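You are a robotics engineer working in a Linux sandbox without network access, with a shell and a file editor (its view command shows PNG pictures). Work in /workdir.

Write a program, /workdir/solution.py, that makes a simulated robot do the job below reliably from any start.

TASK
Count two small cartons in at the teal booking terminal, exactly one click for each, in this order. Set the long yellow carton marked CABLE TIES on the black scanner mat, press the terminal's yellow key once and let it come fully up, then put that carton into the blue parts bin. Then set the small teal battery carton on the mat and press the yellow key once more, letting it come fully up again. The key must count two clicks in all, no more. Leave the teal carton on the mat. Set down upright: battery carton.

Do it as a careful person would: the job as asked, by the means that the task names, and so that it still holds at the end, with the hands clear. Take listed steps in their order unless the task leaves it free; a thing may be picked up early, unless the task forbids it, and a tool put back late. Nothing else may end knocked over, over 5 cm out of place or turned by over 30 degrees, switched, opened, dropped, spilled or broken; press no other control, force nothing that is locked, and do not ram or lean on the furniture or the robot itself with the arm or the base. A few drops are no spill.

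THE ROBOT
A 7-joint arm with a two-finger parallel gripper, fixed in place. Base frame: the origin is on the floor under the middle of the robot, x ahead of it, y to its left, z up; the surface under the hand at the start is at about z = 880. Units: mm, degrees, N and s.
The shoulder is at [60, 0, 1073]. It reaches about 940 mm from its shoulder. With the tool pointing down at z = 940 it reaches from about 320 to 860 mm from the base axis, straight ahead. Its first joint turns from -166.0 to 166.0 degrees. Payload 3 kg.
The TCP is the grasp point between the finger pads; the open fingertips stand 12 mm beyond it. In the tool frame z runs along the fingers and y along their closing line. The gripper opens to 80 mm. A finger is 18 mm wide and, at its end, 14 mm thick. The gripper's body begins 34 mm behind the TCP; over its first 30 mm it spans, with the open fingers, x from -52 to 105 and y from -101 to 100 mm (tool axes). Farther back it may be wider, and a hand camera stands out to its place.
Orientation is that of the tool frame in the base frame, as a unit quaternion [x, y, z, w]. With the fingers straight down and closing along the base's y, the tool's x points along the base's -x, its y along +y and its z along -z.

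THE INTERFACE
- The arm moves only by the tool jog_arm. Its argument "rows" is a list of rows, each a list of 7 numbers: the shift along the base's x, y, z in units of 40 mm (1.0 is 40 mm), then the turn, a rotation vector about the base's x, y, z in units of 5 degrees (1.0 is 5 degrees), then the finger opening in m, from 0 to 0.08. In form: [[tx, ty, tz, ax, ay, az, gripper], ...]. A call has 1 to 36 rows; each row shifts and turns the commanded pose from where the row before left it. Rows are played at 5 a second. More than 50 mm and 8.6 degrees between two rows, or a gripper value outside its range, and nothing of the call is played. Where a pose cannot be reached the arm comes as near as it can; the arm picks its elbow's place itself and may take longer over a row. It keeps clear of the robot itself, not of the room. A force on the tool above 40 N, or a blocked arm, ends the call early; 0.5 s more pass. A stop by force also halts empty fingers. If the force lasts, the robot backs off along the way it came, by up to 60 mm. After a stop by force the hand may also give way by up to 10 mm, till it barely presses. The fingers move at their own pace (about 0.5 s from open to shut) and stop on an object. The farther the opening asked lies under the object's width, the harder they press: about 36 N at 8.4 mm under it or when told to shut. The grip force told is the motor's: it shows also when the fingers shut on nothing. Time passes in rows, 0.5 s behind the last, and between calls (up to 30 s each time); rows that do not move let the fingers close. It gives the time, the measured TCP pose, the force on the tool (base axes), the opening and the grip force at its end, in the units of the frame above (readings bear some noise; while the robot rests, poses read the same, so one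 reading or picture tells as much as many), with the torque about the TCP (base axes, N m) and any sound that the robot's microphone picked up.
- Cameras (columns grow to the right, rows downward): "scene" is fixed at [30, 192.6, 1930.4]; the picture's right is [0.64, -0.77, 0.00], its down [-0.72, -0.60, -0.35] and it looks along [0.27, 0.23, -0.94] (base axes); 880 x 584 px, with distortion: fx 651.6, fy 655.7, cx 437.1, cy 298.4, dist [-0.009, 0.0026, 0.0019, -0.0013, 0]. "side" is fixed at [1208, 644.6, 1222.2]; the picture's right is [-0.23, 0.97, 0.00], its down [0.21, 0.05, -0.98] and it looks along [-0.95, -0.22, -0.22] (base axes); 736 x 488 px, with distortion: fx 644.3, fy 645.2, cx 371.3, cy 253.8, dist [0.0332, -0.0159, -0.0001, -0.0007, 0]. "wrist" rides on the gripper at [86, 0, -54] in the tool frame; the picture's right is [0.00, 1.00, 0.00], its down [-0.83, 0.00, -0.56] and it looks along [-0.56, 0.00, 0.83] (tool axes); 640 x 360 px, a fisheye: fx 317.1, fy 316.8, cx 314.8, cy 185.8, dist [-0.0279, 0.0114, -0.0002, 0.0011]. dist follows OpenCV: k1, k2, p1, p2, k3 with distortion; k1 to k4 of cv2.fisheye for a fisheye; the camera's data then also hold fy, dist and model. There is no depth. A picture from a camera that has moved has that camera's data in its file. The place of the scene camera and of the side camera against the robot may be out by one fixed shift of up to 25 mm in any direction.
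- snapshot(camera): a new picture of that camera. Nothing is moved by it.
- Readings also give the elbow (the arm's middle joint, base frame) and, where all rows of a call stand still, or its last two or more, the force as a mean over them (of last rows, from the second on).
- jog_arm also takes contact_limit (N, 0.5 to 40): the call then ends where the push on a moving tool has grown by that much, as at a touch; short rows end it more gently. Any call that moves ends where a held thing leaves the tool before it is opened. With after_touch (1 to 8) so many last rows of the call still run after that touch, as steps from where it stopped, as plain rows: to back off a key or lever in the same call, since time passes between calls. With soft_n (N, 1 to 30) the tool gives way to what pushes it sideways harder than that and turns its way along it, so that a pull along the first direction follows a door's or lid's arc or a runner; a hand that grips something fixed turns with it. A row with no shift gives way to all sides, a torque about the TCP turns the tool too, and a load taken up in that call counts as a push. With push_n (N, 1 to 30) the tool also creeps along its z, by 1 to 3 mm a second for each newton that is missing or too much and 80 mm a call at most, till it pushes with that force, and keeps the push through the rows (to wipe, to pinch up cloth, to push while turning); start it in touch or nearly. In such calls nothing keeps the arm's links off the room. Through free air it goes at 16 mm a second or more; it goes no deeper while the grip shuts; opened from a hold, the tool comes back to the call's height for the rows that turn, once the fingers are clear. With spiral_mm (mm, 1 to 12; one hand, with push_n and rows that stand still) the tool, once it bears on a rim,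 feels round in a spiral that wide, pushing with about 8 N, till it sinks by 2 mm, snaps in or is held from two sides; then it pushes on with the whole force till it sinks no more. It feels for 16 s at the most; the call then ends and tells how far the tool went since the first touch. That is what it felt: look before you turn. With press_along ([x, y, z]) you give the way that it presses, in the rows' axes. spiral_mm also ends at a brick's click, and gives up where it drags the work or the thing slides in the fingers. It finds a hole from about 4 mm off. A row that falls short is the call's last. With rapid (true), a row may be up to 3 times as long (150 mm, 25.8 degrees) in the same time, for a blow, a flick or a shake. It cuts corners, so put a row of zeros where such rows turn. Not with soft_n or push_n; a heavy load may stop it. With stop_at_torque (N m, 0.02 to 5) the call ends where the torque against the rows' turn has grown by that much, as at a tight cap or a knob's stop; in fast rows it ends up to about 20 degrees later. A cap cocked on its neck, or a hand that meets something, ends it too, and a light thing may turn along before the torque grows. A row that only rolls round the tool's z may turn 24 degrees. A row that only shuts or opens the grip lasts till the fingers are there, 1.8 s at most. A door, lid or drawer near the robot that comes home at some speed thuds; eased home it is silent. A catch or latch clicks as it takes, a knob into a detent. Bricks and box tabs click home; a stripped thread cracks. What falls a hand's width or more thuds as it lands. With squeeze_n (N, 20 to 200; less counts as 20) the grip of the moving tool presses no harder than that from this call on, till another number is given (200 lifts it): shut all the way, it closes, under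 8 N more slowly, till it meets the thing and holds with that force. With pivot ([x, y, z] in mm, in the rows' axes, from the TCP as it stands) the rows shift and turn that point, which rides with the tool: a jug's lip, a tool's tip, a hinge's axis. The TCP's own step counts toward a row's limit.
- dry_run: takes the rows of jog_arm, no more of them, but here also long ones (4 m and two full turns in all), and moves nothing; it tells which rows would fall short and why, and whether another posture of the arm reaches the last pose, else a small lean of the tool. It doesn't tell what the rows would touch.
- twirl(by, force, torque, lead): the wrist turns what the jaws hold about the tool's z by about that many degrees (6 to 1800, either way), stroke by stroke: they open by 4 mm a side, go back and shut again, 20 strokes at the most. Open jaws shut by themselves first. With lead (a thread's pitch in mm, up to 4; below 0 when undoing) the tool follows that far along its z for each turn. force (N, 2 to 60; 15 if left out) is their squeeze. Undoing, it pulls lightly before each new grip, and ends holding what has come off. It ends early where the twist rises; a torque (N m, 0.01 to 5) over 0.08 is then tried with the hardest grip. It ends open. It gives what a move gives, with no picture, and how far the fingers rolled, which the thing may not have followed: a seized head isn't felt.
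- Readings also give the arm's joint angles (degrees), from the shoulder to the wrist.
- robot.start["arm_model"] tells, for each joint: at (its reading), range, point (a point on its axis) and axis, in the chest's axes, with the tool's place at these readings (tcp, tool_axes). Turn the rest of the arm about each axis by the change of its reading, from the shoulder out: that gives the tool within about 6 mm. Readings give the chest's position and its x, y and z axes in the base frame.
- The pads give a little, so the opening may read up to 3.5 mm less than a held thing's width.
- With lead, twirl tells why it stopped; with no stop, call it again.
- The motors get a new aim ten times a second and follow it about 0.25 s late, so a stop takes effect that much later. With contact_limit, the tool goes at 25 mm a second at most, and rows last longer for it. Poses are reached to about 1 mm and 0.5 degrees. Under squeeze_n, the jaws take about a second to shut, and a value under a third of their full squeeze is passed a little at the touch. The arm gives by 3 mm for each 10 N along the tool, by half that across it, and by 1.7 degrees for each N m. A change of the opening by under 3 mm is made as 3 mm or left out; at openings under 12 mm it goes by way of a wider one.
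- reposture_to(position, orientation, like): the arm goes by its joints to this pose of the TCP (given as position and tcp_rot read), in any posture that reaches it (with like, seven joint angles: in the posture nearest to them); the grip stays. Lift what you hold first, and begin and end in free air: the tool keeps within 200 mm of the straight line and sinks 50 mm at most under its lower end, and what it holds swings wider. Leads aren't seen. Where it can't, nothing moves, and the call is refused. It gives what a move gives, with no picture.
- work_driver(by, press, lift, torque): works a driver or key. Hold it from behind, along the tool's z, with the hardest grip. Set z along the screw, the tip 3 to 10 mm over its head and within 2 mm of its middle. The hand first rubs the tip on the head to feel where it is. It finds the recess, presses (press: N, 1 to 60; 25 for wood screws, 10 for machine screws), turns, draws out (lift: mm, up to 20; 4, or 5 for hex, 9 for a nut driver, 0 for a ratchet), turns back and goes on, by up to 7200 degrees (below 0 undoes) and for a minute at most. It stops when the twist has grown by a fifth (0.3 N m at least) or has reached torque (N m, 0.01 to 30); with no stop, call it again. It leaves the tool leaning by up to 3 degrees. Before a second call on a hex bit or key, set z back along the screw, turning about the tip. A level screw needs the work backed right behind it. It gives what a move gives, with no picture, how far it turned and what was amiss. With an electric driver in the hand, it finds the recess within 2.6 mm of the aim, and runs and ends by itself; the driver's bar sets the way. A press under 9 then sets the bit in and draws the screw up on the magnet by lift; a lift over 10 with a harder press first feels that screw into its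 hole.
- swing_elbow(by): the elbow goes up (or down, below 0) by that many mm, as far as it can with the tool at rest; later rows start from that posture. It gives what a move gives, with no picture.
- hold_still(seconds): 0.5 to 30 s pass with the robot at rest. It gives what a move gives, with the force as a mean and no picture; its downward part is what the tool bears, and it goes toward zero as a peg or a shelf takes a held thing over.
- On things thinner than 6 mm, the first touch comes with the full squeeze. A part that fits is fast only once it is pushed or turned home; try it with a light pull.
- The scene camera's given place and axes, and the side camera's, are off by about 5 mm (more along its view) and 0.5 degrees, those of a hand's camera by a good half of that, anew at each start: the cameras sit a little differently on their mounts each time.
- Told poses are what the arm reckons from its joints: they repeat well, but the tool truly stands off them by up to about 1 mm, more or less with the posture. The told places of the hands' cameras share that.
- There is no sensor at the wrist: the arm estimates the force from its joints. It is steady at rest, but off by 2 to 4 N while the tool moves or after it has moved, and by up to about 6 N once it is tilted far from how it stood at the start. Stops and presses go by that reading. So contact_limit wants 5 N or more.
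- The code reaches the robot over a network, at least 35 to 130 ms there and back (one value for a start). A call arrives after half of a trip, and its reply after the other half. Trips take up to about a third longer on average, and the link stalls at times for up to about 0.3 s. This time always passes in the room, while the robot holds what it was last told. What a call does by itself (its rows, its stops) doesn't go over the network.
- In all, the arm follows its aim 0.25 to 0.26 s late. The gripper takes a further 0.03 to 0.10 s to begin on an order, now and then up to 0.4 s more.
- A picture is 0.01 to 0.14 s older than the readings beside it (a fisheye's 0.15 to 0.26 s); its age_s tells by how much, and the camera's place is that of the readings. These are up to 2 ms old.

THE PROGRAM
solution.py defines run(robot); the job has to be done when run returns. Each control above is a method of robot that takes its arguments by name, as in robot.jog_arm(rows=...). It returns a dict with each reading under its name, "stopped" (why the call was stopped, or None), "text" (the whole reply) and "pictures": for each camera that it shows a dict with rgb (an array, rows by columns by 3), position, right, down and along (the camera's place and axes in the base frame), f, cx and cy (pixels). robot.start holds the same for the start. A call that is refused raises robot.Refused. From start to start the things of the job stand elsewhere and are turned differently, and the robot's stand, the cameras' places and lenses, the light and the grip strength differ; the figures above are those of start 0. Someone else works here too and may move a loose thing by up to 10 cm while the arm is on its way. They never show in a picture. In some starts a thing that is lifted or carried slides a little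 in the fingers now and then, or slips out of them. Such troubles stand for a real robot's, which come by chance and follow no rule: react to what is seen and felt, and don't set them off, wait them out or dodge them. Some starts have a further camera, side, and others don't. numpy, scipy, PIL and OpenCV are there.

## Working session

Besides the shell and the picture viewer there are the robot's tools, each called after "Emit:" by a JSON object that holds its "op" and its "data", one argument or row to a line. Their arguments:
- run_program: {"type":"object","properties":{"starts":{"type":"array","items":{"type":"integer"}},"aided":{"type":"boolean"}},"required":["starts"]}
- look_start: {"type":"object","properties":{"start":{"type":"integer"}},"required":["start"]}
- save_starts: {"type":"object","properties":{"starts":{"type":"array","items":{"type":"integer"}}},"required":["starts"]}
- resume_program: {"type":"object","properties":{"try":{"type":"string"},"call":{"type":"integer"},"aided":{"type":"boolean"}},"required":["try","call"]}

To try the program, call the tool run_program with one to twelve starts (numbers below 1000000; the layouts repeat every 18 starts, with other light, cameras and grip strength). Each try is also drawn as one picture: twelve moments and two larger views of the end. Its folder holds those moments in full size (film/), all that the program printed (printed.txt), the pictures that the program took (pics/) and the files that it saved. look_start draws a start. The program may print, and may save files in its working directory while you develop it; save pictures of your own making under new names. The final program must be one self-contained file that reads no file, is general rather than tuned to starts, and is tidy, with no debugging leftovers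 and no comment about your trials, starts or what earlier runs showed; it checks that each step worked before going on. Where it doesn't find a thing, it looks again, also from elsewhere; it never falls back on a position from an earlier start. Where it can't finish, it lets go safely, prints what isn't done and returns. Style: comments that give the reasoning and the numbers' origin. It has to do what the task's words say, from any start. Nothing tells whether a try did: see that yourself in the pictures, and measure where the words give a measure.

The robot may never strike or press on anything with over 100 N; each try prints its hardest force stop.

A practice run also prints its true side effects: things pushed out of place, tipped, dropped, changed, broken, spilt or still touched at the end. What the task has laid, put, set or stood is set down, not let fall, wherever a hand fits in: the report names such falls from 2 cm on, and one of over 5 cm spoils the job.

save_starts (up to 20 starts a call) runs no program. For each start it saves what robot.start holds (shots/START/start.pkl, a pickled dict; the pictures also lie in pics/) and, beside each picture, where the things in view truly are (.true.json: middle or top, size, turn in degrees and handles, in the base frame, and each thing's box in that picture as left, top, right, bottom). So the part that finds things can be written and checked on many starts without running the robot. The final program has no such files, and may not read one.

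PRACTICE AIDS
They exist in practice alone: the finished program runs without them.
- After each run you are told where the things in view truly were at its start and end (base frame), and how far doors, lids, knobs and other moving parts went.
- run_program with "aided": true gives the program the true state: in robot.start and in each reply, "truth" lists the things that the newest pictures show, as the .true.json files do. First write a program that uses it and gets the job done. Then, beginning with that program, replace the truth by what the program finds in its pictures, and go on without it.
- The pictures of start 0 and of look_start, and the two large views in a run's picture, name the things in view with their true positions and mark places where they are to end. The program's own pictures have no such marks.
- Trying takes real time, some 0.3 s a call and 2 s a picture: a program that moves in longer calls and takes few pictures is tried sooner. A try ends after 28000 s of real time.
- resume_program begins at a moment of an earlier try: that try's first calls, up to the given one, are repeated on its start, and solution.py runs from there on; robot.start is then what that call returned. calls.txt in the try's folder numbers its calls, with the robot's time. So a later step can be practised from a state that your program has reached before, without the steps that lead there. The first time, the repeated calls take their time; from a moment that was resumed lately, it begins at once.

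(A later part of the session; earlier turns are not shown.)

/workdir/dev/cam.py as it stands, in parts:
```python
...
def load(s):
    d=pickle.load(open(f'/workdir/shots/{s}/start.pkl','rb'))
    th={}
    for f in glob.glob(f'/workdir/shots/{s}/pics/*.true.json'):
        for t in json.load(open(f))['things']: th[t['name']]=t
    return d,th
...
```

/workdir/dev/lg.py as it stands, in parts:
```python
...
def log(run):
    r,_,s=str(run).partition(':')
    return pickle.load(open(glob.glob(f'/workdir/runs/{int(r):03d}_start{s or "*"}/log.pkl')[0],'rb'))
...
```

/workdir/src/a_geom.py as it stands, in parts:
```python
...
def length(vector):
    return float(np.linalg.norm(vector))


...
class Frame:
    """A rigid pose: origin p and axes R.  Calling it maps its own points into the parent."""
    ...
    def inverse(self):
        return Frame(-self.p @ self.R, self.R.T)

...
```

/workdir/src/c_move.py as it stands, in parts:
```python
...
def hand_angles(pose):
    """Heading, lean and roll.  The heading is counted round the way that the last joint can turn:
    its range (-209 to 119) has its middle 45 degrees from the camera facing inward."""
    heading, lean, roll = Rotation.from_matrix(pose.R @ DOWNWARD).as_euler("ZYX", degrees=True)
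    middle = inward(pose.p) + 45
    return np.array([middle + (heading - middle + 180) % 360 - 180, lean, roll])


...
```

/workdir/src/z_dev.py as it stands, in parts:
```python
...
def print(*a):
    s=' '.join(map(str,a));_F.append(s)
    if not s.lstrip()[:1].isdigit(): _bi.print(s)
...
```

```bash
cd /workdir/dev && for s in 8 109; do echo == $s; grep -n "" ../runs/019_start$s/dev.txt | tail -52 | grep -v "find radi" | cut -c1-220 | tail -28; done; python3 lg.py 19:8 24-26 19:109 23-25; grep -h elbow ../runs/019_*/dev.txt | tr '\n' ';' | cut -c1-900
```

```text
== 8
102: 117.1 jog n4 {'contact_limit': 7} -> [409.4, 308.9, 918.2] err0.9 F[-1.2, 1.6, 1.3] w61.9 g0.1 q[54, 1, -12, 144, 0, 36, -29]  
103: 119.1 jog n1 {'squeeze_n': 20} -> [409.4, 308.9, 918.4] err0.4 F[-1.3, 1.4, 1.4] w32.0 g18.1 q[54, 1, -12, 144, 1, 36, -30]  
104: 119.1   take_over #21 ('cells', 0) s0.55 [410.1, 310.7, 934.0] [70.3, 0.0, 0.2] TRUE [409.0, 309.0, 907.0] y70.0 t0 gap 1.1
105: 119.1 take_over load [-2.0, 0.0, -15.6] [-180.0, -0.3, -180.0]
106: 120.5 jog n3  -> [409.6, 309.1, 950.1] err0.4 F[-1.0, 0.2, -2.3] w32.0 g18.7 q[54, -3, -12, 142, 0, 41, -28]  
109: 120.5 choose onto the mat: [369.0, 515.0, 922.0] [240.0, 0.0, 0.0] tw-1 sp515
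110: 123.7 jog n10  -> [368.2, 515.9, 954.6] err1.3 F[-2.4, 0.4, -3.3] w32.0 g18.5 q[65, 17, -6, 114, 2, 49, -3]  
111: 123.7 check_load True #23 ('cells', 0) s0.56 [363.9, 508.3, 977.8] [60.3, -26.1, -0.1] TRUE [369.0, 516.0, 943.0] y60.0 t0 as kept [362.4, 505.9, 978.1] [60.3, -28.7, -0.1]
112: 123.7 choose onto the mat: [370.0, 527.0, 912.0] [255.0, -29.0, 0.0] tw-16 sp633
113: 125.9 jog n6  -> [370.2, 527.0, 943.5] err0.8 F[-0.2, 2.5, -1.4] w32.0 g18.8 q[65, 36, -4, 83, -4, 89, -13]  
114: 127.2 jog n14 {'contact_limit': 7} -> [370.1, 527.1, 935.7] err29.9 F[-1.7, 1.2, -1.9] w32.0 g18.7 q[65, 37, -4, 83, -4, 88, -13]  stopped in row 2: the force on the tool changed by as much as was aske
115: 128.3 jog n14 {'contact_limit': 7} -> [370.2, 527.0, 935.6] err29.8 F[0.2, 2.0, -0.6] w32.0 g18.3 q[65, 37, -4, 83, -4, 88, -13]  stopped in row 2: the force on the tool changed by as much as was aske
116: 129.3 jog n2  -> [369.3, 528.1, 943.2] err1.0 F[-1.8, 0.7, -1.9] w32.0 g18.5 q[65, 37, -4, 82, -4, 89, -13]  
117: 129.3 check_load True #24 ('cells', 0) s0.70 [361.8, 499.6, 961.8] [75.3, -55.7, -0.0] TRUE [368.0, 523.0, 933.0] y75.0 t29 as kept [363.8, 507.2, 966.8] [75.3, -40.5, -0.0]
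118:Hindered: the carton met something on its way down.
121:Hindered: no clear way onto the mat.
124:Hindered: no clear way onto the mat.
127:Hindered: no clear way onto the mat.
130:Hindered: no clear way onto the mat.
133:Hindered: no clear way onto the mat.
136:Hindered: no clear way onto the mat.
139:Hindered: no clear way onto the mat.
142: 135.6 jog n13 {'contact_limit': 7} -> [369.2, 527.7, 935.5] err19.7 F[-0.4, 2.0, -0.7] w32.0 g18.3 q[65, 37, -4, 83, -4, 88, -13]  stopped in row 2: the force on the tool changed by as much as was aske
143: 136.7 jog n13 {'contact_limit': 7} -> [369.6, 528.2, 935.5] err19.7 F[-0.6, 1.1, -0.1] w32.0 g18.4 q[65, 37, -4, 82, -4, 89, -13]  stopped in row 2: the force on the tool changed by as much as was aske
144: 137.7 jog n1 {'squeeze_n': 20} -> [369.5, 528.1, 935.4] err0.2 F[0.0, 1.1, 1.2] w51.8 g0.1 q[65, 37, -4, 82, -4, 89, -13]  
145: 139.2 jog n5  -> [368.9, 526.6, 998.0] err17.6 F[-0.4, 1.6, 2.0] w51.8 g0.0 q[64, 34, -3, 78, -5, 96, -13]  stopped in row 5: the arm was blocked (hand on something outside); the
146: 143.4 jog n16  -> [144.3, 369.9, 1200.5] err0.9 F[-1.5, 1.4, -1.6] w51.8 g0.0 q[72, -36, 4, 135, 2, 76, -2]  
147:Given up: 8 tries have failed.  Not done: set the battery carton on the mat; count the battery carton in; take the hand clear.
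== 109
99: 109.6 jog n4 {'contact_limit': 7} -> [441.2, 359.4, 917.7] err0.7 F[0.0, -1.8, 2.3] w61.9 g0.1 q[40, 9, 3, 132, 0, 39, -68]  
100: 111.6 jog n1 {'squeeze_n': 20} -> [440.9, 358.5, 918.0] err1.0 F[-1.1, -1.0, 1.9] w32.0 g19.2 q[40, 9, 3, 132, 0, 39, -68]  
101: 111.6   take_over #21 ('cells', 0) s0.60 [441.1, 358.1, 934.0] [110.9, 0.0, 0.2] TRUE [442.0, 357.0, 907.0] y-69.0 t0 gap 0.6
102: 111.6 take_over load [0.4, 0.0, -16.0] [-180.0, -0.3, -180.0]
103: 112.8 jog n3  -> [440.9, 358.8, 950.1] err0.3 F[0.6, -0.5, -1.3] w32.0 g19.2 q[40, 6, 3, 131, 0, 44, -68]  
106: 112.8 choose onto the mat: [320.0, 529.0, 922.0] [240.0, 0.0, 0.0] tw4 sp504
107: 116.1 jog n10  -> [319.6, 529.1, 953.7] err0.4 F[-0.2, -0.2, -1.1] w32.0 g19.0 q[59, 15, 5, 117, -2, 48, 5]  
108: 116.1 check_load True #23 ('cells', 0) s0.57 [312.7, 516.9, 975.6] [60.2, -29.7, 0.1] TRUE [319.0, 527.0, 943.0] y-120.0 t0 as kept [311.9, 515.6, 974.9] [60.2, -31.5, 0.1]
109: 116.1 choose onto the mat: [320.0, 531.0, 912.0] [255.0, -31.0, 0.0] tw-11 sp625
110: 118.2 jog n6  -> [320.5, 530.7, 943.8] err0.5 F[-0.6, -1.4, -2.1] w32.0 g19.2 q[61, 35, 6, 85, -8, 92, -6]  
111: 119.4 jog n14 {'contact_limit': 7} -> [320.6, 531.1, 935.0] err29.2 F[0.3, -0.8, -0.9] w32.0 g19.0 q[61, 36, 6, 85, -8, 91, -6]  stopped in row 2: the force on the tool changed by as much as was aske
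112: 120.5 jog n14 {'contact_limit': 7} -> [320.7, 530.9, 935.0] err29.2 F[0.8, -0.3, -1.4] w32.0 g18.8 q[61, 36, 6, 85, -8, 91, -6]  stopped in row 2: the force on the tool changed by as much as was aske
113: 121.4 jog n2  -> [319.5, 531.5, 943.5] err0.9 F[-0.8, 0.0, -1.4] w32.0 g19.2 q[61, 35, 6, 85, -8, 92, -6]  
114: 121.4 check_load True #24 ('cells', 0) s0.66 [312.4, 504.7, 966.4] [75.3, -49.1, -0.1] TRUE [318.0, 524.0, 935.0] y-105.0 t32 as kept [313.3, 508.2, 970.3] [75.3, -43.1, -0.0]
115:Hindered: the carton met something on its way down.
118:Hindered: no clear way onto the mat.
121:Hindered: no clear way onto the mat.
124:Hindered: no clear way onto the mat.
127:Hindered: no clear way onto the mat.
130:Hindered: no clear way onto the mat.
133:Hindered: no clear way onto the mat.
136:Hindered: no clear way onto the mat.
139: 127.1 jog n14 {'contact_limit': 7} -> [319.3, 530.6, 934.6] err22.3 F[-1.2, -0.6, -1.2] w32.0 g19.8 q[61, 35, 6, 86, -8, 90, -6]  stopped in row 2: the force on the tool changed by as much as was aske
140: 128.1 jog n13 {'contact_limit': 7} -> [319.7, 531.3, 934.9] err22.6 F[-0.8, -0.9, -1.3] w32.0 g19.0 q[61, 36, 6, 85, -8, 91, -6]  stopped in row 2: the force on the tool changed by as much as was aske
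141: 129.1 jog n1 {'squeeze_n': 20} -> [319.7, 531.3, 935.0] err0.1 F[-0.9, -0.7, 1.1] w52.0 g0.1 q[61, 36, 6, 85, -8, 91, -6]  
142: 130.6 jog n5  -> [318.6, 529.9, 999.7] err19.7 F[-1.8, -0.9, 0.9] w52.0 g0.2 q[60, 32, 7, 82, -8, 98, -7]  stopped in row 5: the arm was blocked (hand on something outside); the
143: 134.6 jog n16  -> [114.0, 377.3, 1200.0] err1.1 F[1.3, -1.1, 0.3] w52.0 g0.0 q[67, -36, 11, 134, 7, 77, -7]  
144:Given up: 8 tries have failed.  Not done: set the battery carton on the mat; count the battery carton in; take the hand clear.
   6.2 elbow 13->13 tcp moved 0.3;  19.4 elbow -12->-6 tcp moved 0.1;  73.9 elbow 14->14 tcp moved 0.3;  95.3 elbow 10->10 tcp moved 0.3;   5.5 elbow 16->9 tcp moved 0.9;  22.6 elbow -19->-19 tcp moved 0.1;  75.8 elbow 31->12 tcp moved 0.6; 163.7 elbow 13->13 tcp moved 0.3; 112.3 elbow 27->20 tcp moved 0.5; 145.7 elbow 17->17 tcp moved 0.2;  72.8 elbow 23->16 tcp moved 0.6;   6.2 elbow 21->16 tcp moved 0.3;  78.5 elbow 10->10 tcp moved 0.3;  74.4 elbow 13->13 tcp moved 0.4;
```

View /workdir/v/a.png

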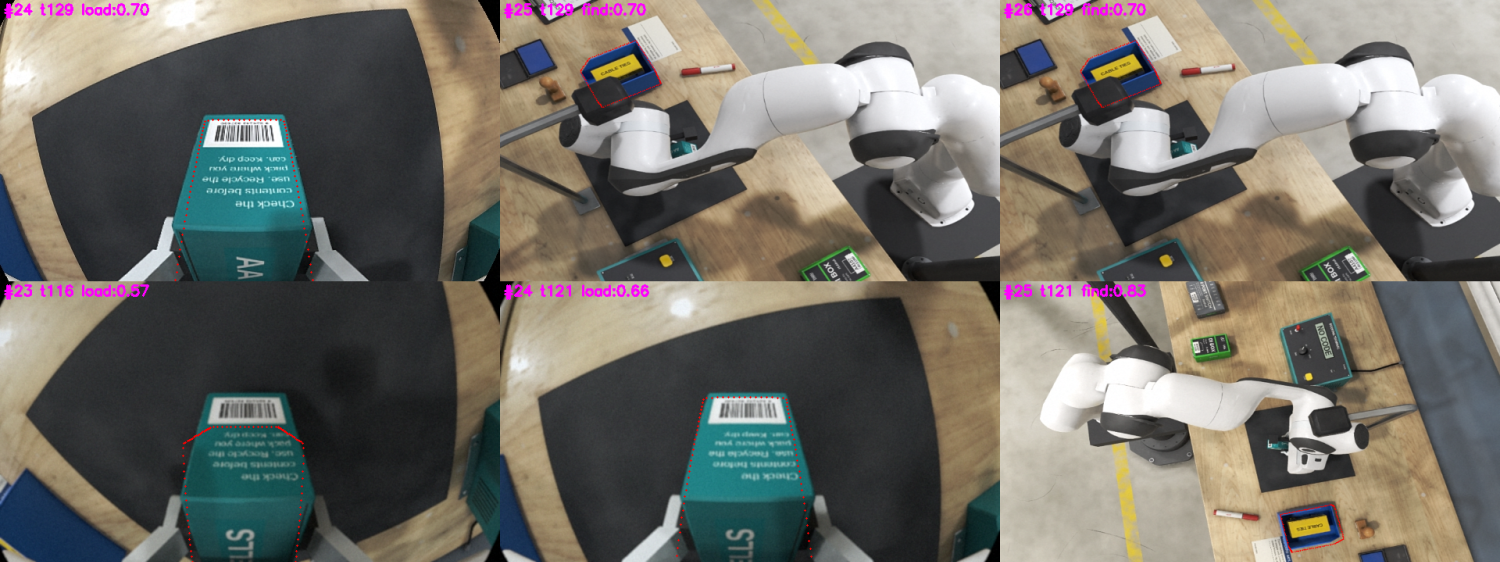

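```bash
cd /workdir/dev && cat > pairs.py <<'E'
from fk import *
import lg
TN={'ties':'cable tie box','cells':'battery box'}
def pairs(pat='0[12][0-9]_*'):
    for d in sorted(glob.glob('/workdir/runs/'+pat)):
        try:L=pickle.load(open(d+'/log.pkl','rb'))
        except Exception: continue
        ref=None
        for i,e in enumerate(L):
            for k,mi,p,R,s in e['fits']:
                if k=='take_over': ref=(i,e,mi,Frame(p,R))
                if k=='load' and ref: yield d.split('/')[-1],ref,(i,e);break
def tr(e,mi):
    t=[t for t in e['truth'] or [] if t['name']==TN[mi[0]]]
    return (Frame(e['p'],e['R']).inverse()(t[0]['centre']),t[0]['tilt']) if t else (np.zeros(3),-1)
if __name__=='__main__':
  for d,(i,a,mi,f),(j,b) in pairs():
    (pa,ta),(pb,tb)=tr(a,mi),tr(b,mi);la,lb=(hand_angles(Frame(x['p'],x['R']))[1] for x in(a,b))
    if length(pb-pa)>1.6 or abs(tb-abs(la-lb))>2: print(d,i,j,mi,(pb-pa).round(1),'tilt',ta,tb,'dlean',round(lb-la),b['width'])
  print(len(list(pairs())))
E
python3 pairs.py; python3 dg.py 19:121 19:123 19:115 19:119 | cut -c1-1300
```

```text
019_start115 19 21 ('ties', 0) [-1.1 -0.9  2. ] tilt 0 1 dlean 0 49.4
019_start119 6 8 ('ties', 0) [2.2 1.3 0.4] tilt 0 0 dlean 0 49.6
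70
== 019_start121
     14.2 survey mount [-0.0, 3.1, -2.5] [-0.1, -0.1, 0.3] mat [678.3, -321.3, 884.0] [-90.3, 0.0, 0.0] term [758.1, -90.3, 942.0] [-90.3, 0.0, 0.0] scene [ 3.3 15.1  0. ]
     37.5 jog !! Slipped('the carton left the fingers') ('stopped in row 11: the held thing left the tool; the commanded pose is now the measured one', 32.3, [628.7, -321.0, 941.0])
   The fingers have lost the CABLE TIES carton.
     51.7 jog !! Slipped('the carton left the fingers') ('stopped in row 3: the held thing left the tool; the commanded pose is now the measured one', 36.1, [632.6, -320.5, 939.9])
   The fingers have lost the CABLE TIES carton.
   Both cartons are counted in.
   sounds ['101.5:click', '194.5:click']
   find4:t s.89 e1/1 | find5:t s.98 e2/0 | confi6:t s.99 e1/-0 | take_7:t s.45 e2/-0 | find9:t s.98 e1/-1 | confi10:t s.88 e4/-1 | take_11:t s.44 e3/0 | find12:t s.98 e1/-1 | confi13:t s.94 e2/-1 | take_14:t s.44 e4/0 | check16:t s.45 e3/0 | find17:t s.96 e2/-1 | find20:b s.94 e0/-0 | find21:t s.98 e1/-1 | confi22:t s1 e1/-0 | take_23:t s.58 e9/0 | check25:t s.69 e5/0 | check25:b s.57 e1/-2 | find27:c s.96 e1/-0 | confi28:c s.98 e2/-0 | take_29:c s.45 e7/0 | check31:c s.45 e7/-0 | find32:c s1 e1/-1 | find35:c s.95 e2/-1
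== 019_start123
     14.5 survey mount [0.0, -1.9, -6.2] [-0.0, -0.1, -0.2] mat [629.9, -320.6, 884.0] [-89.7, 0.0, 0.0] term [707.4, -89.1, 942.0] [-89.9, 0.0, 0.0] scene [-4.7 -9.3  0. ]
   Hindered: the CABLE TIES carton is not where it was.
     95.2 jog !! Slipped('the carton left the fingers') ('stopped in row 6: the held thing left the tool; the commanded pose is now the measured one', 30.2, [540.7, -448.5, 985.3])
   The fingers have lost the CABLE TIES carton.
    147.2 jog !! Slipped('the carton left the fingers') ('stopped in row 5: the held thing left the tool; the commanded pose is now the measured one', 9.2, [430.2, -215.6, 957.6])
   The fingers have lost the battery carton.
    164.1 jog !! Slipped('the carton left the fingers') ('stopped in row 6: the held thing left the tool; the commanded pose is now the measured one', 10.5, [473.2, -246.0, 952.2])
   The fingers have lost the battery carton.
   Both cartons are counted in.
   sounds ['65.9:click', '206.9:click', '209.2:click']
   find4:t s.99 e2/0 | confi5:t s.01 e68/2 | find5:t s.76 e5/0 | find6:t s.97 e0/0 | confi7:t s.98 e1/0 | take_8:t s.73 e1/1 | check10:t s.73 e1/0 | find11:t s.95 e2/0 | find14:b s.94 e2/0 | find15:t s.87 e4/0 | confi16:t s.95 e2/0 | take_17:t s.87 e1/0 | find19:b s.93 e2/0 | find20:t s.90 e1/-1 | find21:t s.91 e3/-0 | confi22:t s.90 e3/-0 | take_23:t s.87 e1/0 | check25:t s.84 e1/0 | check25:b s.74 e1/-0 | find27:c s.96 e1/-0 | confi28:c s.97 e1/-0 | take_29:c s.86 e1/-0 | find31:c s.95 e1/1 | find32:c s.95 e1/0 | confi33:c s.97 e1/0 | take_34:c s.79 e1/0 | find36:c s.99 e1/1 | find37:c s.94 e1/0 | confi38:c s.97 e1/0 | take_39:c s.79 e1/0 | check41:c s.79 e1/0 | find42:c s1 e1/0 | find45:c s.89 e2/-0
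== 019_start115
     10.2 survey mount [3.8, 1.0, -5.4] [-0.2, -0.1, -0.3] mat [671.0, 218.1, 884.0] [-44.9, 0.0, 0.0] term [563.0, 437.8, 942.0] [-45.1, 0.0, 0.0] scene [-0.3 -4.9  0. ]
     87.8 jog !! Slipped('the carton left the fingers') ('stopped in row 3: the held thing left the tool; the commanded pose is now the measured one', 31.5, [636.7, 182.3, 951.3])
   The fingers have lost the CABLE TIES carton.
   Both cartons are counted in.
   sounds ['63.0:click', '171.8:click']
   find4:t s.98 e1/0 | confi5:t s1 e2/0 | take_6:t s.73 e0/-0 | check8:t s.72 e1/-1 | find9:t s.97 e1/0 | find12:b s.93 e1/0 | find13:t s1 e1/0 | confi14:t s.97 e1/0 | take_15:t s.80 e1/-0 | find16:b s.93 e1/0 | find17:t s.98 e3/-0 | confi18:t s.93 e3/-0 | take_19:t s.80 e1/-0 | check21:t s.80 e0/-1 | check21:b s.76 e2/-0 | find23:c s.97 e0/0 | confi24:c s.98 e1/0 | take_25:c s.76 e2/0 | check27:c s.76 e1/0 | find28:c s1 e1/0 | find31:c s.94 e0/-0
== 019_start119
     14.2 survey mount [-0.7, -1.7, -8.6] [0.0, 0.3, -0.3] mat [424.9, 608.0, 884.0] [-45.4, 0.0, 0.0] term [318.6, 829.5, 942.0] [-45.6, 0.0, 0.0] scene [ 13.7 -12.1   0. ]
    122.0 jog !! Slipped('the carton left the fingers') ('stopped in row 7: the held thing left the tool; the commanded pose is now the measured one', 4.6, [284.5, 532.9, 952.7])
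   The fingers have lost the battery carton.
   Both cartons are counted in.
   sounds ['64.6:click', '167.9:click']
   find4:t s.91 e2/-0 | confi5:t s1 e2/-1 | take_6:t s.75 e1/-1 | check8:t s.81 e4/-1 | find9:t s.97 e5/-1 | find12:b s.95 e3/-0 | find13:t s.97 e5/-1 | confi14:t s.89 e6/-1 | take_15:t s.75 e3/-1 | check17:t s.82 e4/-0 | check17:b s.66 e3/-1 | find19:c s.97 e2/-1 | confi20:c s.98 e2/-1 | take_21:c s.82 e3/-0 | find23:c s.96 e4/-0 | find24:c s.96 e4/0 | confi25:c s.98 e4/0 | take_26:c s.76 e3/-1 | check28:c s.80 e4/-0 | find29:c s.98 e5/-1 | find32:c s.99 e2/-1
```

```bash
cd /workdir/dev && awk '$1>=191 && $1<=212' ../runs/019_start123/dev.txt | cut -c1-170; for s in 115 122; do echo; grep -B3 -A5 click ../runs/019_start$s/dev.txt | cut -c1-150; done
```

```text
 193.5 jog n1 {'squeeze_n': 20} -> [535.7, -293.6, 1019.6] err0.3 F[0.2, -0.5, -0.7] w0.0 g4.7 q[-35, -2, 4, 138, 1, 20, -1]  
 193.5 choose to the key: [703.0, -90.0, 954.0] [180.0, 20.0, 0.0] tw-8 sp497
 196.5 jog n12  -> [680.7, -90.3, 1013.7] err0.9 F[-1.2, -1.9, -1.0] w0.0 g3.9 q[-23, 10, 14, 122, 2, 28, -10]  
 196.5 find radi #43 ('cells', 0) s1.00 [580.0, -324.5, 938.0] [150.3, 0.0, 0.0] TRUE [580.0, -321.0, 911.0] y-30.0 t0
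 196.5   measure_key #44 ('terminal', 0) s0.88 [706.5, -90.0, 942.3] [-90.0, 0.0, 0.0] gap 1.1
 196.5 choose to the key: [703.0, -90.0, 954.0] [180.0, 20.0, 0.0] tw-8 sp497
 198.4 jog n4  -> [701.4, -90.2, 958.2] err0.4 F[-0.1, -0.9, -0.9] w0.0 g4.0 q[-21, 18, 13, 120, -1, 22, -9]  
 199.2 jog n1  -> [701.3, -90.3, 958.5] err0.9 F[-0.3, -0.7, -0.7] w0.0 g5.0 q[-21, 18, 13, 120, -1, 22, -9]  
 200.0 jog n1  -> [701.3, -90.5, 957.4] err0.6 F[-0.9, -0.4, -1.2] w0.0 g4.2 q[-21, 18, 13, 120, -1, 22, -9]  
 200.7 jog n1  -> [701.9, -89.8, 956.4] err0.9 F[1.2, -0.5, -0.8] w0.0 g4.5 q[-21, 18, 13, 120, -1, 22, -8]  
 201.5 jog n1  -> [701.9, -89.8, 956.5] err0.7 F[1.5, -0.6, -0.8] w0.0 g4.5 q[-21, 18, 13, 120, -1, 22, -8]  
 202.3 jog n1  -> [702.7, -90.4, 955.6] err0.9 F[0.4, -0.7, -0.5] w0.0 g4.4 q[-21, 18, 13, 120, -1, 22, -8]  
 203.0 jog n1  -> [702.7, -90.3, 955.6] err0.6 F[0.4, -0.8, -0.4] w0.0 g4.3 q[-21, 18, 13, 120, -1, 22, -8]  
 203.8 jog n1  -> [702.6, -90.3, 954.5] err0.6 F[-1.1, -0.8, 0.0] w0.0 g4.6 q[-21, 18, 12, 120, -2, 21, -8]  
 204.6 jog n1  -> [702.5, -90.3, 953.7] err0.4 F[-0.3, -0.2, 0.5] w0.0 g4.5 q[-21, 18, 12, 120, -2, 21, -8]  
 205.3 jog n1  -> [702.5, -90.3, 953.7] err0.6 F[-0.5, -0.3, 0.8] w0.0 g4.4 q[-21, 18, 12, 120, -2, 21, -8]  
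 206.1 jog n1  -> [702.6, -90.3, 953.3] err0.2 F[-0.4, -0.8, 1.3] w0.0 g4.1 q[-21, 19, 12, 120, -2, 21, -8]  
 206.9 jog n1  -> [703.5, -90.2, 952.4] err0.8 F[-1.1, -2.3, 1.8] w0.0 g4.1 q[-20, 19, 12, 120, -2, 21, -8] click 
 207.6 jog n1  -> [703.5, -90.2, 952.5] err0.4 F[-0.4, -2.1, 2.3] w0.0 g4.2 q[-20, 19, 12, 120, -2, 21, -8]  
 208.4 jog n1  -> [703.5, -90.2, 952.3] err0.2 F[0.5, -2.1, 2.6] w0.0 g4.5 q[-20, 19, 12, 120, -2, 21, -8]  
 209.2 jog n1  -> [703.6, -90.2, 952.0] err0.0 F[0.7, -2.2, 3.0] w0.0 g4.4 q[-20, 19, 12, 120, -2, 21, -8] click 
 210.5 jog n4  -> [680.6, -90.4, 1013.1] err0.6 F[-1.2, -1.6, -0.6] w0.0 g4.5 q[-22, 10, 14, 123, 2, 28, -10]  

  60.7 jog n1  -> [561.5, 432.7, 952.4] err0.6 F[-0.7, -1.6, 2.2] w0.0 g12.0 q[46, 20, -6, 117, 8, 22, -10]  
  61.5 jog n1  -> [561.4, 432.7, 951.7] err0.3 F[0.3, -1.5, 3.0] w0.0 g12.4 q[46, 20, -6, 117, 8, 22, -10]  
  62.2 jog n1  -> [561.5, 432.8, 951.3] err0.2 F[-0.4, -1.3, 4.4] w0.0 g12.8 q[46, 20, -6, 117, 8, 22, -10]  
  63.0 jog n1  -> [561.7, 432.9, 951.1] err0.4 F[-0.7, -1.5, 4.5] w0.0 g12.2 q[46, 20, -6, 117, 8, 22, -10] click 
  63.8 jog n1  -> [561.7, 432.9, 951.1] err0.3 F[-0.8, -1.6, 4.6] w0.0 g12.8 q[46, 20, -6, 117, 8, 22, -10]  
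  64.6 jog n1  -> [561.7, 432.9, 951.1] err0.3 F[-0.7, -1.4, 4.6] w0.0 g12.6 q[46, 20, -6, 117, 8, 22, -10]  
  65.3 jog n1  -> [561.8, 433.2, 950.0] err0.8 F[-4.0, -3.9, 5.1] w0.0 g12.6 q[46, 21, -6, 117, 8, 22, -10]  
  66.7 jog n4  -> [543.5, 419.1, 1011.4] err2.1 F[-1.2, -1.1, 0.5] w0.0 g12.4 q[47, 11, -6, 120, 6, 28, -9]  
  66.7 choose to look from: [775.0, -41.0, 1092.0] [204.0, 12.0, 0.0] tw-28 sp627
--
 169.6 jog n1  -> [561.3, 432.2, 952.4] err0.3 F[-1.3, 0.2, 1.2] w0.0 g16.6 q[29, 20, 12, 117, -5, 22, -1]  
 170.3 jog n1  -> [561.3, 432.6, 951.6] err0.4 F[-0.7, -1.3, 1.2] w0.0 g16.8 q[29, 21, 12, 117, -5, 22, -1]  
 171.1 jog n1  -> [561.4, 432.7, 951.5] err0.5 F[-0.2, -0.8, 2.1] w0.0 g15.9 q[29, 21, 12, 117, -5, 22, -1]  
 171.8 jog n1  -> [561.7, 432.6, 950.9] err0.3 F[-1.2, -0.7, 2.3] w0.0 g16.8 q[29, 21, 12, 117, -5, 22, -1] click 
 172.6 jog n1  -> [561.7, 432.6, 950.9] err0.3 F[-1.3, -0.8, 2.3] w0.0 g16.2 q[29, 21, 12, 117, -5, 22, -1]  
 173.4 jog n1  -> [561.8, 432.7, 950.7] err0.1 F[-1.4, -0.9, 2.4] w0.0 g15.9 q[29, 21, 12, 117, -5, 22, -1]  
 174.1 jog n1  -> [561.9, 432.9, 950.2] err0.3 F[-1.2, -3.6, 3.9] w0.0 g16.2 q[29, 21, 12, 117, -6, 22, -1]  
 175.5 jog n4  -> [544.6, 416.7, 1011.5] err2.1 F[-1.1, -2.9, -1.2] w0.0 g16.8 q[27, 11, 14, 120, -2, 28, -4]  
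 179.4 jog n16  -> [416.9, 131.2, 1200.5] err1.1 F[-1.0, -0.8, 0.4] w0.0 g16.2 q[18, -36, 2, 135, 1, 76, -1]  

  58.4 jog n1  -> [90.5, 754.0, 952.8] err0.5 F[0.1, 2.5, 3.3] w0.0 g0.2 q[101, 35, -15, 93, 16, 32, -13]  
  59.2 jog n1  -> [90.4, 754.5, 951.7] err0.6 F[0.7, 1.3, 3.6] w0.0 g0.0 q[101, 36, -15, 93, 16, 32, -13]  
  59.9 jog n1  -> [90.4, 754.5, 951.7] err0.6 F[0.6, 1.1, 3.4] w0.0 g0.0 q[101, 36, -15, 93, 16, 32, -13]  
  60.7 jog n1  -> [90.2, 754.8, 950.7] err0.5 F[1.4, 0.3, 4.1] w0.0 g0.0 q[101, 36, -15, 93, 16, 32, -13] click 
  61.4 jog n1  -> [90.2, 754.8, 950.8] err0.4 F[1.4, 0.4, 3.9] w0.0 g0.1 q[101, 36, -15, 93, 16, 32, -13]  
  62.2 jog n1  -> [90.2, 754.8, 950.8] err0.3 F[1.4, 0.4, 4.0] w0.0 g0.1 q[101, 36, -15, 93, 16, 32, -13]  
  63.0 jog n1  -> [90.2, 754.8, 950.8] err0.3 F[1.4, 0.3, 4.0] w0.0 g0.1 q[101, 36, -15, 93, 16, 32, -13]  
  63.7 jog n1  -> [90.2, 755.0, 950.2] err0.3 F[1.6, 0.2, 4.5] w0.0 g0.0 q[101, 36, -15, 93, 16, 32, -13]  
  65.1 jog n4  -> [87.8, 729.2, 1011.8] err1.7 F[-0.2, 1.7, -0.1] w0.0 g0.0 q[104, 27, -18, 98, 15, 36, -12]  
--
 142.4 jog n1  -> [89.5, 753.0, 952.8] err0.3 F[1.1, 1.5, 1.6] w0.0 g11.2 q[80, 34, 9, 94, -8, 32, 2]  
 143.2 jog n1  -> [89.5, 753.4, 952.0] err0.3 F[1.7, -0.4, 2.3] w0.0 g10.8 q[80, 35, 9, 94, -8, 32, 2]  
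 143.9 jog n1  -> [89.5, 753.4, 952.1] err0.7 F[1.5, 2.2, 3.2] w0.0 g10.4 q[80, 35, 9, 94, -8, 31, 2]  
 144.7 jog n1  -> [89.7, 753.8, 951.3] err0.4 F[2.1, 0.5, 3.8] w0.0 g10.7 q[80, 35, 9, 94, -8, 32, 2] click 
 145.5 jog n1  -> [89.7, 753.8, 951.3] err0.3 F[2.1, 0.7, 3.8] w0.0 g11.0 q[80, 35, 9, 94, -8, 32, 2]  
 146.2 jog n1  -> [89.7, 753.8, 951.3] err0.3 F[2.1, 0.6, 3.8] w0.0 g11.2 q[80, 35, 9, 94, -8, 32, 2]  
 147.0 jog n1  -> [89.3, 754.1, 950.4] err0.8 F[2.2, 0.1, 4.2] w0.0 g11.0 q[80, 35, 9, 94, -8, 31, 2]  
 148.3 jog n4  -> [89.7, 732.2, 1013.8] err1.6 F[-0.3, 1.8, -1.4] w0.0 g11.1 q[78, 26, 11, 97, -6, 36, 1]  
 152.6 jog n18  -> [113.8, 377.2, 1201.2] err1.8 F[-1.0, 0.6, 1.0] w0.0 g11.0 q[74, -36, 6, 135, 4, 76, -4]  
```

```bash
cd /workdir/runs && for d in 011_start1 013_start6 014_start6 015_start6; do echo "== $d"; wc -l $d/printed.txt; tail -42 $d/solution.py | grep -v '^$' | tail -26 | cut -c1-200; done
```

```text
== 011_start1
33 011_start1/printed.txt
    def set_fingers(self, opening):
        self.load = None
        if opening != self.opening:
            self.opening = opening
            self.jog([self.pose], squeeze_n=SQUEEZE)
def key(o):
    return [t for t in o.get('truth',[]) if 'key' in t['name']]
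def short(o):
    return {k:v for k,v in o.items() if k not in('text','truth','pictures','chest position','chest axes','elbow','joint angles','tcp_rot','moment',"joints allow a turn about the tool's z of")}
def run(robot):
    arm=Arm(robot); arm.opening=0
    out=PANEL.R[:,2]; start=Frame(arm.pose.p,arm.pose.R); press=start.moved(-10*out)
    print(short(robot.start), key(robot.start))
    for force,stride in ((12,1.2),(12,1.2),(12,1.2),(12,1.2),(8,1.2),(8,1.2),(12,.7),(12,2.0)):
        deepest=press.moved(-(13+0.3*force)*out)
        stroke = sweep([arm.pose, deepest], stride=stride)[-31:] + [deepest] * 3
        stroke += [deepest.moved(back * out) for back in (12, 24)]
        r=arm.jog(stroke, contact_limit=force, after_touch=2)
        print(force,stride,len(stroke),short(r),key(r))
        arm.go(start.moved(10*out)); arm.go(start)
    for rep in range(3):
        for i in range(20):
            r=arm.jog([start.moved(-(5+1.5*i)*out)])
            print(i,round((arm.pose.p-press.p)@out,2),round(np.array(r['wrist_force'])@out,1),[t['now'] for t in key(r)],r.get('heard'))
            if r.get('heard'): break
        r=arm.jog([start]); print('back',r.get('heard'),[t['now'] for t in key(r)])
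== 013_start6
64 013_start6/printed.txt
            self.opening = opening
            self.jog([self.pose], squeeze_n=SQUEEZE)
def key(o):
    return [t['now'] for t in o.get('truth',[]) if 'key' in t['name']]
def run(robot):
    arm=Arm(robot); arm.opening=0
    out=PANEL.R[:,2]; K=np.array([190,758,942.]); rng=np.random.default_rng(1)
    panel=Frame(K,PANEL.R)
    def pose(swing,lean,roll,tip):
        R=PANEL.R@Rotation.from_euler('ZYX',(swing-90,lean,roll),degrees=True).as_matrix()@DOWNWARD
        return Frame(K-R@np.array(tip),R)
    shown=False
    for label,op,p in (('flat',0,pose(0,0,0,(0,0,12))),('one',0,pose(0,0,0,(0,7,12))),('open30',30,pose(0,0,0,(0,22,12))),
                    ('lean12',0,pose(0,12,0,(4,0,13))),('lean-15',0,pose(0,-15,0,(-4,0,13))),('swing45',0,pose(45,0,0,(0,0,12))),('roll10',0,pose(0,0,10,(0,-6,13)))):
        arm.go(arm.pose.moved(15*out)); arm.set_fingers(op)
        for rep in range(7):
            q=p.moved(PANEL.R@np.append(rng.uniform(-2,2,2),0))
            arm.go(q.moved(12*out),q.moved(3*out)); f0=arm.force@out; log=[]
            for i in range(12):
                r=arm.nudge(-1.5*out); f=arm.force@out-f0
                log.append(f"{key(r)[0]}/{f:.0f}"+('C'*str(r.get('heard')).count('click'))+('!!' if r['stopped'] else ''))
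                if r['stopped'] and not shown: shown=True; print(r['text'])
                if f>10 or r['stopped']: break
            r=arm.jog([q.moved(12*out)])
            print(label,' '.join(log),r.get('heard') or '')
        robot.snapshot(camera='wrist')
== 014_start6
4 014_start6/printed.txt
                   for first in range(0, len(poses), MOST_ROWS))
    def set_fingers(self, opening):
        self.load = None
        if opening != self.opening:
            self.opening = opening
            self.jog([self.pose], squeeze_n=SQUEEZE)
def key(o):
    return [t['now'] for t in o.get('truth',[]) if 'key' in t['name']]
def run(robot):
    arm=Arm(robot); arm.opening=0
    out=PANEL.R[:,2]; K=np.array([190,758,942.]); rng=np.random.default_rng(2)
    def pose(swing,lean,roll,tip):
        R=PANEL.R@Rotation.from_euler('ZYX',(swing-90,lean,roll),degrees=True).as_matrix()@DOWNWARD
        q=Frame(K-R@np.array(tip),R)
        pts=np.vstack([q(f(s.corners)) for f,s in fingers(0)])
        return q.moved(-out*((pts-K)@out).min())
    for label,p in (('flat',pose(0,0,0,(0,0,12))),('lean12',pose(0,12,0,(4,0,12))),('lean-12',pose(0,-12,0,(-4,0,12))),('lean8roll8',pose(0,8,8,(3,-5,12)))):
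        arm.go(arm.pose.moved(15*out)); log=[]
        arm.go(p.moved(12*out),p.moved(3*out))
        for rep in range(60):
            q=p.moved(PANEL.R@np.append(rng.uniform(-2,2,2),0))
            poses=[q.moved(3*out)]+[q.moved(-d*out) for d in np.arange(-1,5.6,.8)]
            r=arm.jog(poses); s=f"{key(r)[0]}"+'C'*str(r.get('heard')).count('click')+('!!' if r['stopped'] else '')
            r=arm.jog([arm.pose.moved(8*out)])
            log.append(s+'c'*str(r.get('heard')).count('click'))
        print(label,collections.Counter(x.lstrip('-0123456789.') for x in log),' '.join(log))
== 015_start6
24 015_start6/printed.txt
    panel=Frame(K,PANEL.R)
    def pose(swing,lean,roll,tip):
        R=PANEL.R@Rotation.from_euler('ZYX',(swing-90,lean,roll),degrees=True).as_matrix()@DOWNWARD
        q=Frame(K-R@np.array(tip),R)
        pts=np.vstack([q(f(s.corners)) for f,s in fingers(0)])
        return q.moved(-out*((pts-K)@out).min())
    p=pose(0,0,0,(0,0,12))
    arm.go(p.moved(out*1))
    for i in range(22):
        r=arm.nudge(-.3*out); k=key(r)[0]
        if k>0.7:
            im=robot.snapshot(camera='scene')['pictures']['scene']['rgb']; im2=robot.snapshot(camera='wrist')['pictures']['wrist']['rgb']
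            cv2.imwrite(f'k{i:02d}_{k}_{r.get("heard")}.png',cv2.cvtColor(np.asarray(im2),cv2.COLOR_RGB2BGR))
        print(i,k,r.get('heard'),r['stopped'])
        if k>2.3: break
    def tag(r): return 'C'*str(r.get('heard')).count('click')+('!!' if r['stopped'] else '')
    for label,depths in (('wiggle_mid',list(np.arange(-1,3.1,1))+[2.4,3.2]*14),('wiggle_bottom',[-1,1,3,5,7]+[7.5,8.5]*14),('slow',np.arange(0,6.6,.2)),('fast',[0,3.3,6.6]),('one',[6.6]),('deep',np.ar
        arm.go(arm.pose.moved(15*out)); log=[]
        arm.go(p.moved(12*out),p.moved(3*out))
        for rep in range(30 if len(depths)>20 else 70):
            q=p.moved(PANEL.R@np.append(rng.uniform(-2,2,2),0))
            r=arm.jog([q.moved(3*out)]+[q.moved(-d*out) for d in depths]); s=f"{key(r)[0]}"+tag(r)
            if r['stopped']: s+=r['stopped'].split(':')[0].split()[-1]
            r=arm.jog([arm.pose.moved(10*out)])
            log.append(s+tag(r).lower())
        print(label,collections.Counter(x.lstrip('-0123456789.') for x in log),' '.join(log))
```

```bash
cd /workdir/runs && for d in 013_start6 014_start6 015_start6; do echo "== $d"; grep -v -E '^ *[0-9.]+ (jog|choose|find|  )' $d/printed.txt | cut -c1-210 | head -45; done
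```

```text
== 013_start6
flat -0.0/2 -0.0/1 0.5/3 1.7/3C 3.0/4 3.0/8 3.0/9 3.0/12 
flat -0.0/0 -0.0/1 0.3/1 1.7/2 3.0/3C 3.0/6 3.0/8 3.0/11 
flat -0.0/1 -0.0/1 -0.0/1 0.9/2 2.5/3C 3.0/5 3.0/8 3.0/9 3.0/14 
flat -0.0/1 -0.0/1 -0.0/2 1.1/4 2.9/4C 3.0/4 3.0/8 3.0/10 
flat -0.0/0 -0.0/0 0.0/2 1.6/2C 2.4/3 3.0/4 3.0/7 3.0/11 
flat -0.0/-1 -0.0/-1 -0.0/-1 0.8/0 2.0/2C 3.0/3 3.0/5 3.0/9 3.0/12 
flat -0.0/0 -0.0/-0 0.5/-0 1.6/2 2.6/2C 3.0/6 3.0/8 3.0/12 
one -0.0/1 -0.0/1 0.1/2 1.6/3C 3.0/4 3.0/7 3.0/9 3.0/14 
t: 139.2
position: [194.7, 754.0, 950.5]
tcp_rot: [-0.695, 0.696, 0.125, 0.125]
wrist_force: [-0.3, 0.2, 0.7]
moment: [0.02, 0.09, 0.16]
opening: 0.0
finger_force: 0.0
joint angles: [79.0, 36.6, 0.6, 89.9, 5.9, 33.5, -14.8]
elbow: [107.9, 250.0, 1276.9]
joints allow a turn about the tool's z of: [150.0, -220.0]
chest position: [0.1, -0.0, 1073.0]
chest axes: [[1.0, 0.0, 0.0], [0.0, 1.0, 0.0], [0.0, 0.0, 1.0]]
heard: click
stops so far: 1, the hardest at 40 N
stopped in row 1: the force on the tool passed its limit at 40 N (the readings are from after the stop); the commanded pose is now the measured one
one -0.0/-0 -0.0/1 -0.0/1 1.5/1 2.2/1C!! 
one -0.0/0 -0.0/-2 -0.0/-1 1.3/1 2.4/1C 3.0/3 3.0/6 3.0/7 3.0/13 
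one -0.0/-1 -0.0/0 -0.0/-0 0.3/1 2.0/1C 3.0/2 3.0/6 3.0/7 3.0/9 3.0/13 
one -0.0/0 -0.0/-1 0.2/0 0.6/-0 2.5/1C 3.0/4 3.0/7 3.0/8 3.0/13 
one -0.0/-1 -0.0/-0 -0.0/1 1.1/2 2.8/3C 3.0/5 3.0/8 3.0/11 
one -0.0/1 -0.0/1 0.3/3 1.0/4 2.2/5C 3.0/6 3.0/10 3.0/12 
open30 -0.0/-1 -0.0/-1 0.3/-0 1.8/1 3.0/3C 3.0/6 3.0/7 3.0/10 
open30 -0.0/-0 -0.0/-1 0.9/0 2.2/2C 3.0/3 3.0/5 3.0/9 3.0/11 
open30 -0.0/1 -0.0/1 0.6/2 1.9/3C 3.0/5 3.0/7 3.0/9 3.0/13 
open30 -0.0/-0 -0.0/0 0.5/2 0.9/2 2.5/3C 2.4/4!! 
open30 -0.0/-0 -0.0/-0 0.2/1 1.7/2 2.5/2C 3.0/4 3.0/7 3.0/9 3.0/14 
open30 -0.0/1 -0.0/0 0.0/0 1.5/2C 2.8/3 3.0/6 3.0/8 3.0/10 3.0/14 
open30 -0.0/0 -0.0/-1 0.4/0 1.7/1 2.8/3C 3.0/6 3.0/8 3.0/11 
lean12 -0.0/-0 -0.0/1 0.3/1 1.9/4C 2.7/4 3.0/6 3.0/10 3.0/11 
lean12 -0.0/-1 -0.0/-1 0.1/-1 1.7/1 2.6/1C 3.0/5 3.0/7 3.0/9 3.0/12 
lean12 -0.0/-1 -0.0/-1 0.2/2 1.1/2 2.6/2C 3.0/3 3.0/6 3.0/10 
lean12 -0.0/1 -0.0/0 0.4/2 1.5/3C 2.8/3 3.0/6 3.0/9 3.0/11 
lean12 -0.0/0 -0.0/1 0.3/1 1.9/3C 3.0/4 3.0/6 3.0/9 3.0/12 
lean12 -0.0/0 -0.0/-0 0.0/1 1.4/1 2.8/2C 3.0/4 3.0/7 3.0/10 
lean12 -0.0/0 -0.0/0 -0.0/0 1.2/2 2.5/3C 3.0/4 3.0/8 3.0/10 3.0/14 
lean-15 -0.0/0 -0.0/-0 0.6/0 2.0/2C 3.0/3 3.0/6 3.0/10 3.0/13 
lean-15 -0.0/-1 -0.0/0 -0.0/1 0.9/3 1.8/4C 3.0/5 3.0/9 3.0/11 
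== 014_start6
flat Counter({'C': 59, 'C!!': 1}) 3.0C 2.9C 3.0C 2.4C 2.4C 3.0C 2.9C 3.0C 2.6C 3.0C 2.4C 2.9C 3.0C 2.5C 2.3C 3.0C 3.0C 2.5C 2.8C 2.7C 2.7C 3.0C 3.0C 2.9C 2.5C 2.7C 2.6C!! 2.9C 3.0C 3.0C 3.0C 3.0C 3.0C 2.5C 2.5C
lean12 Counter({'C': 54, 'C!!': 6}) 3.0C 2.6C 2.8C 3.0C 3.0C 3.0C 3.0C 3.0C 2.8C 2.9C 2.3C!! 2.8C 3.0C 3.0C 2.7C 2.2C!! 3.0C 2.7C 2.2C 2.7C 3.0C 3.0C 3.0C 2.9C 3.0C 2.9C 3.0C 1.9C 2.2C 3.0C 3.0C 3.0C 3.0C 2.8C 
lean-12 Counter({'C': 59, 'C!!': 1}) 3.0C 3.0C 3.0C 2.8C 2.9C 2.7C 3.0C 3.0C 2.9C 3.0C 3.0C 3.0C 3.0C 2.8C 3.0C 3.0C 2.7C 3.0C 2.7C 3.0C 2.3C!! 2.3C 3.0C 3.0C 3.0C 3.0C 2.8C 3.0C 3.0C 2.9C 3.0C 3.0C 3.0C 2.6C 3
lean8roll8 Counter({'C': 49, '': 8, 'c': 3}) 2.8C 2.0C 1.9C 2.8C 2.8C 1.3 1.9C 2.4C 1.9C 2.1C 1.9C 1.9C 1.2 2.1C 2.0C 2.2C 2.2C 2.0C 2.0C 2.0C 2.0C 1.8C 2.1C 1.5 2.7C 1.5c 1.8C 2.0C 2.1C 2.1C 1.2 1.9C 2.1C 2.5C
== 015_start6
0 -0.0 None None
1 -0.0 None None
2 -0.0 None None
3 -0.0 None None
4 0.1 None None
5 0.1 None None
6 0.1 None None
7 0.6 None None
8 0.7 None None
9 0.7 None None
10 1.1 None None
11 1.9 click None
12 1.6 None None
13 1.6 None None
14 1.9 None None
15 2.3 None None
16 2.3 None None
17 2.9 None None
wiggle_mid Counter({'': 18, 'C': 12}) 1.9C 1.4C 1.4 1.5 1.4 1.2 2.0C 0.9 1.6C 1.8C 1.1 1.0 1.6 2.2C 1.5C 1.7C 1.5C 1.5 1.6 1.1 1.9C 1.3 1.6 1.4 1.3 1.8C 1.8C 1.5 1.1 1.4
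wiggle_bottom Counter({'C': 28, 'CC!!7': 1, 'C!!7': 1}) 3.0C 3.0C 3.0C 3.0C 3.0C 3.0C 2.8CC!!7 3.0C 3.0C 3.0C 3.0C 3.0C 3.0C 3.0C 3.0C 3.0C 3.0C 3.0C 3.0C 3.0C 3.0C 2.2C!!7 3.0C 3.0C 3.0C 3.0C 3.0C 3.0C 3.0C 3.
slow Counter({'C': 25, 'C!!26': 2, 'C!!30': 1, 'C!!27': 1, 'C!!28': 1}) 3.0C 3.0C 3.0C 2.3C!!30 3.0C 3.0C 3.0C 3.0C 3.0C 3.0C 3.0C 3.0C 3.0C 3.0C 3.0C 3.0C 2.6C!!27 3.0C 3.0C 3.0C 3.0C 3.0C 2.2C!!28 3.0C 3.0C 2
fast Counter({'C': 56, 'C!!4': 13, 'CC!!4': 1}) 2.3C!!4 3.0C 3.0C 2.2C!!4 3.0C 3.0C 3.0C 3.0C 3.0C 3.0C 2.2C!!4 3.0C 2.3C!!4 3.0C 3.0C 3.0C 3.0C 3.0C 2.5C!!4 3.0C 3.0C 3.0C 3.0C 2.2C!!4 2.3C!!4 3.0C 3.0C 3.0C 3
one Counter({'C': 54, 'CC!!2': 11, 'CCC!!2': 3, 'C!!2': 2}) 3.0C 2.8CC!!2 3.0C 3.0C 3.0C 3.0C 3.0C 2.1CC!!2 3.0C 3.0C 2.2C!!2 3.0C 2.7CCC!!2 3.0C 3.0C 3.0C 3.0C 3.0C 3.0C 2.2CC!!2 3.0C 3.0C 2.9CCC!!2 3.0C 3.0C 
deep Counter({'C': 64, 'C!!10': 3, 'C!!9': 3}) 3.0C 3.0C 3.0C 2.3C!!10 3.0C 3.0C 3.0C 3.0C 3.0C 3.0C 3.0C 3.0C 3.0C 3.0C 3.0C 3.0C 3.0C 3.0C 3.0C 3.0C 3.0C 3.0C 3.0C 3.0C 3.0C 3.0C 2.7C!!9 2.1C!!9 3.0C 3.0C 3.0
```

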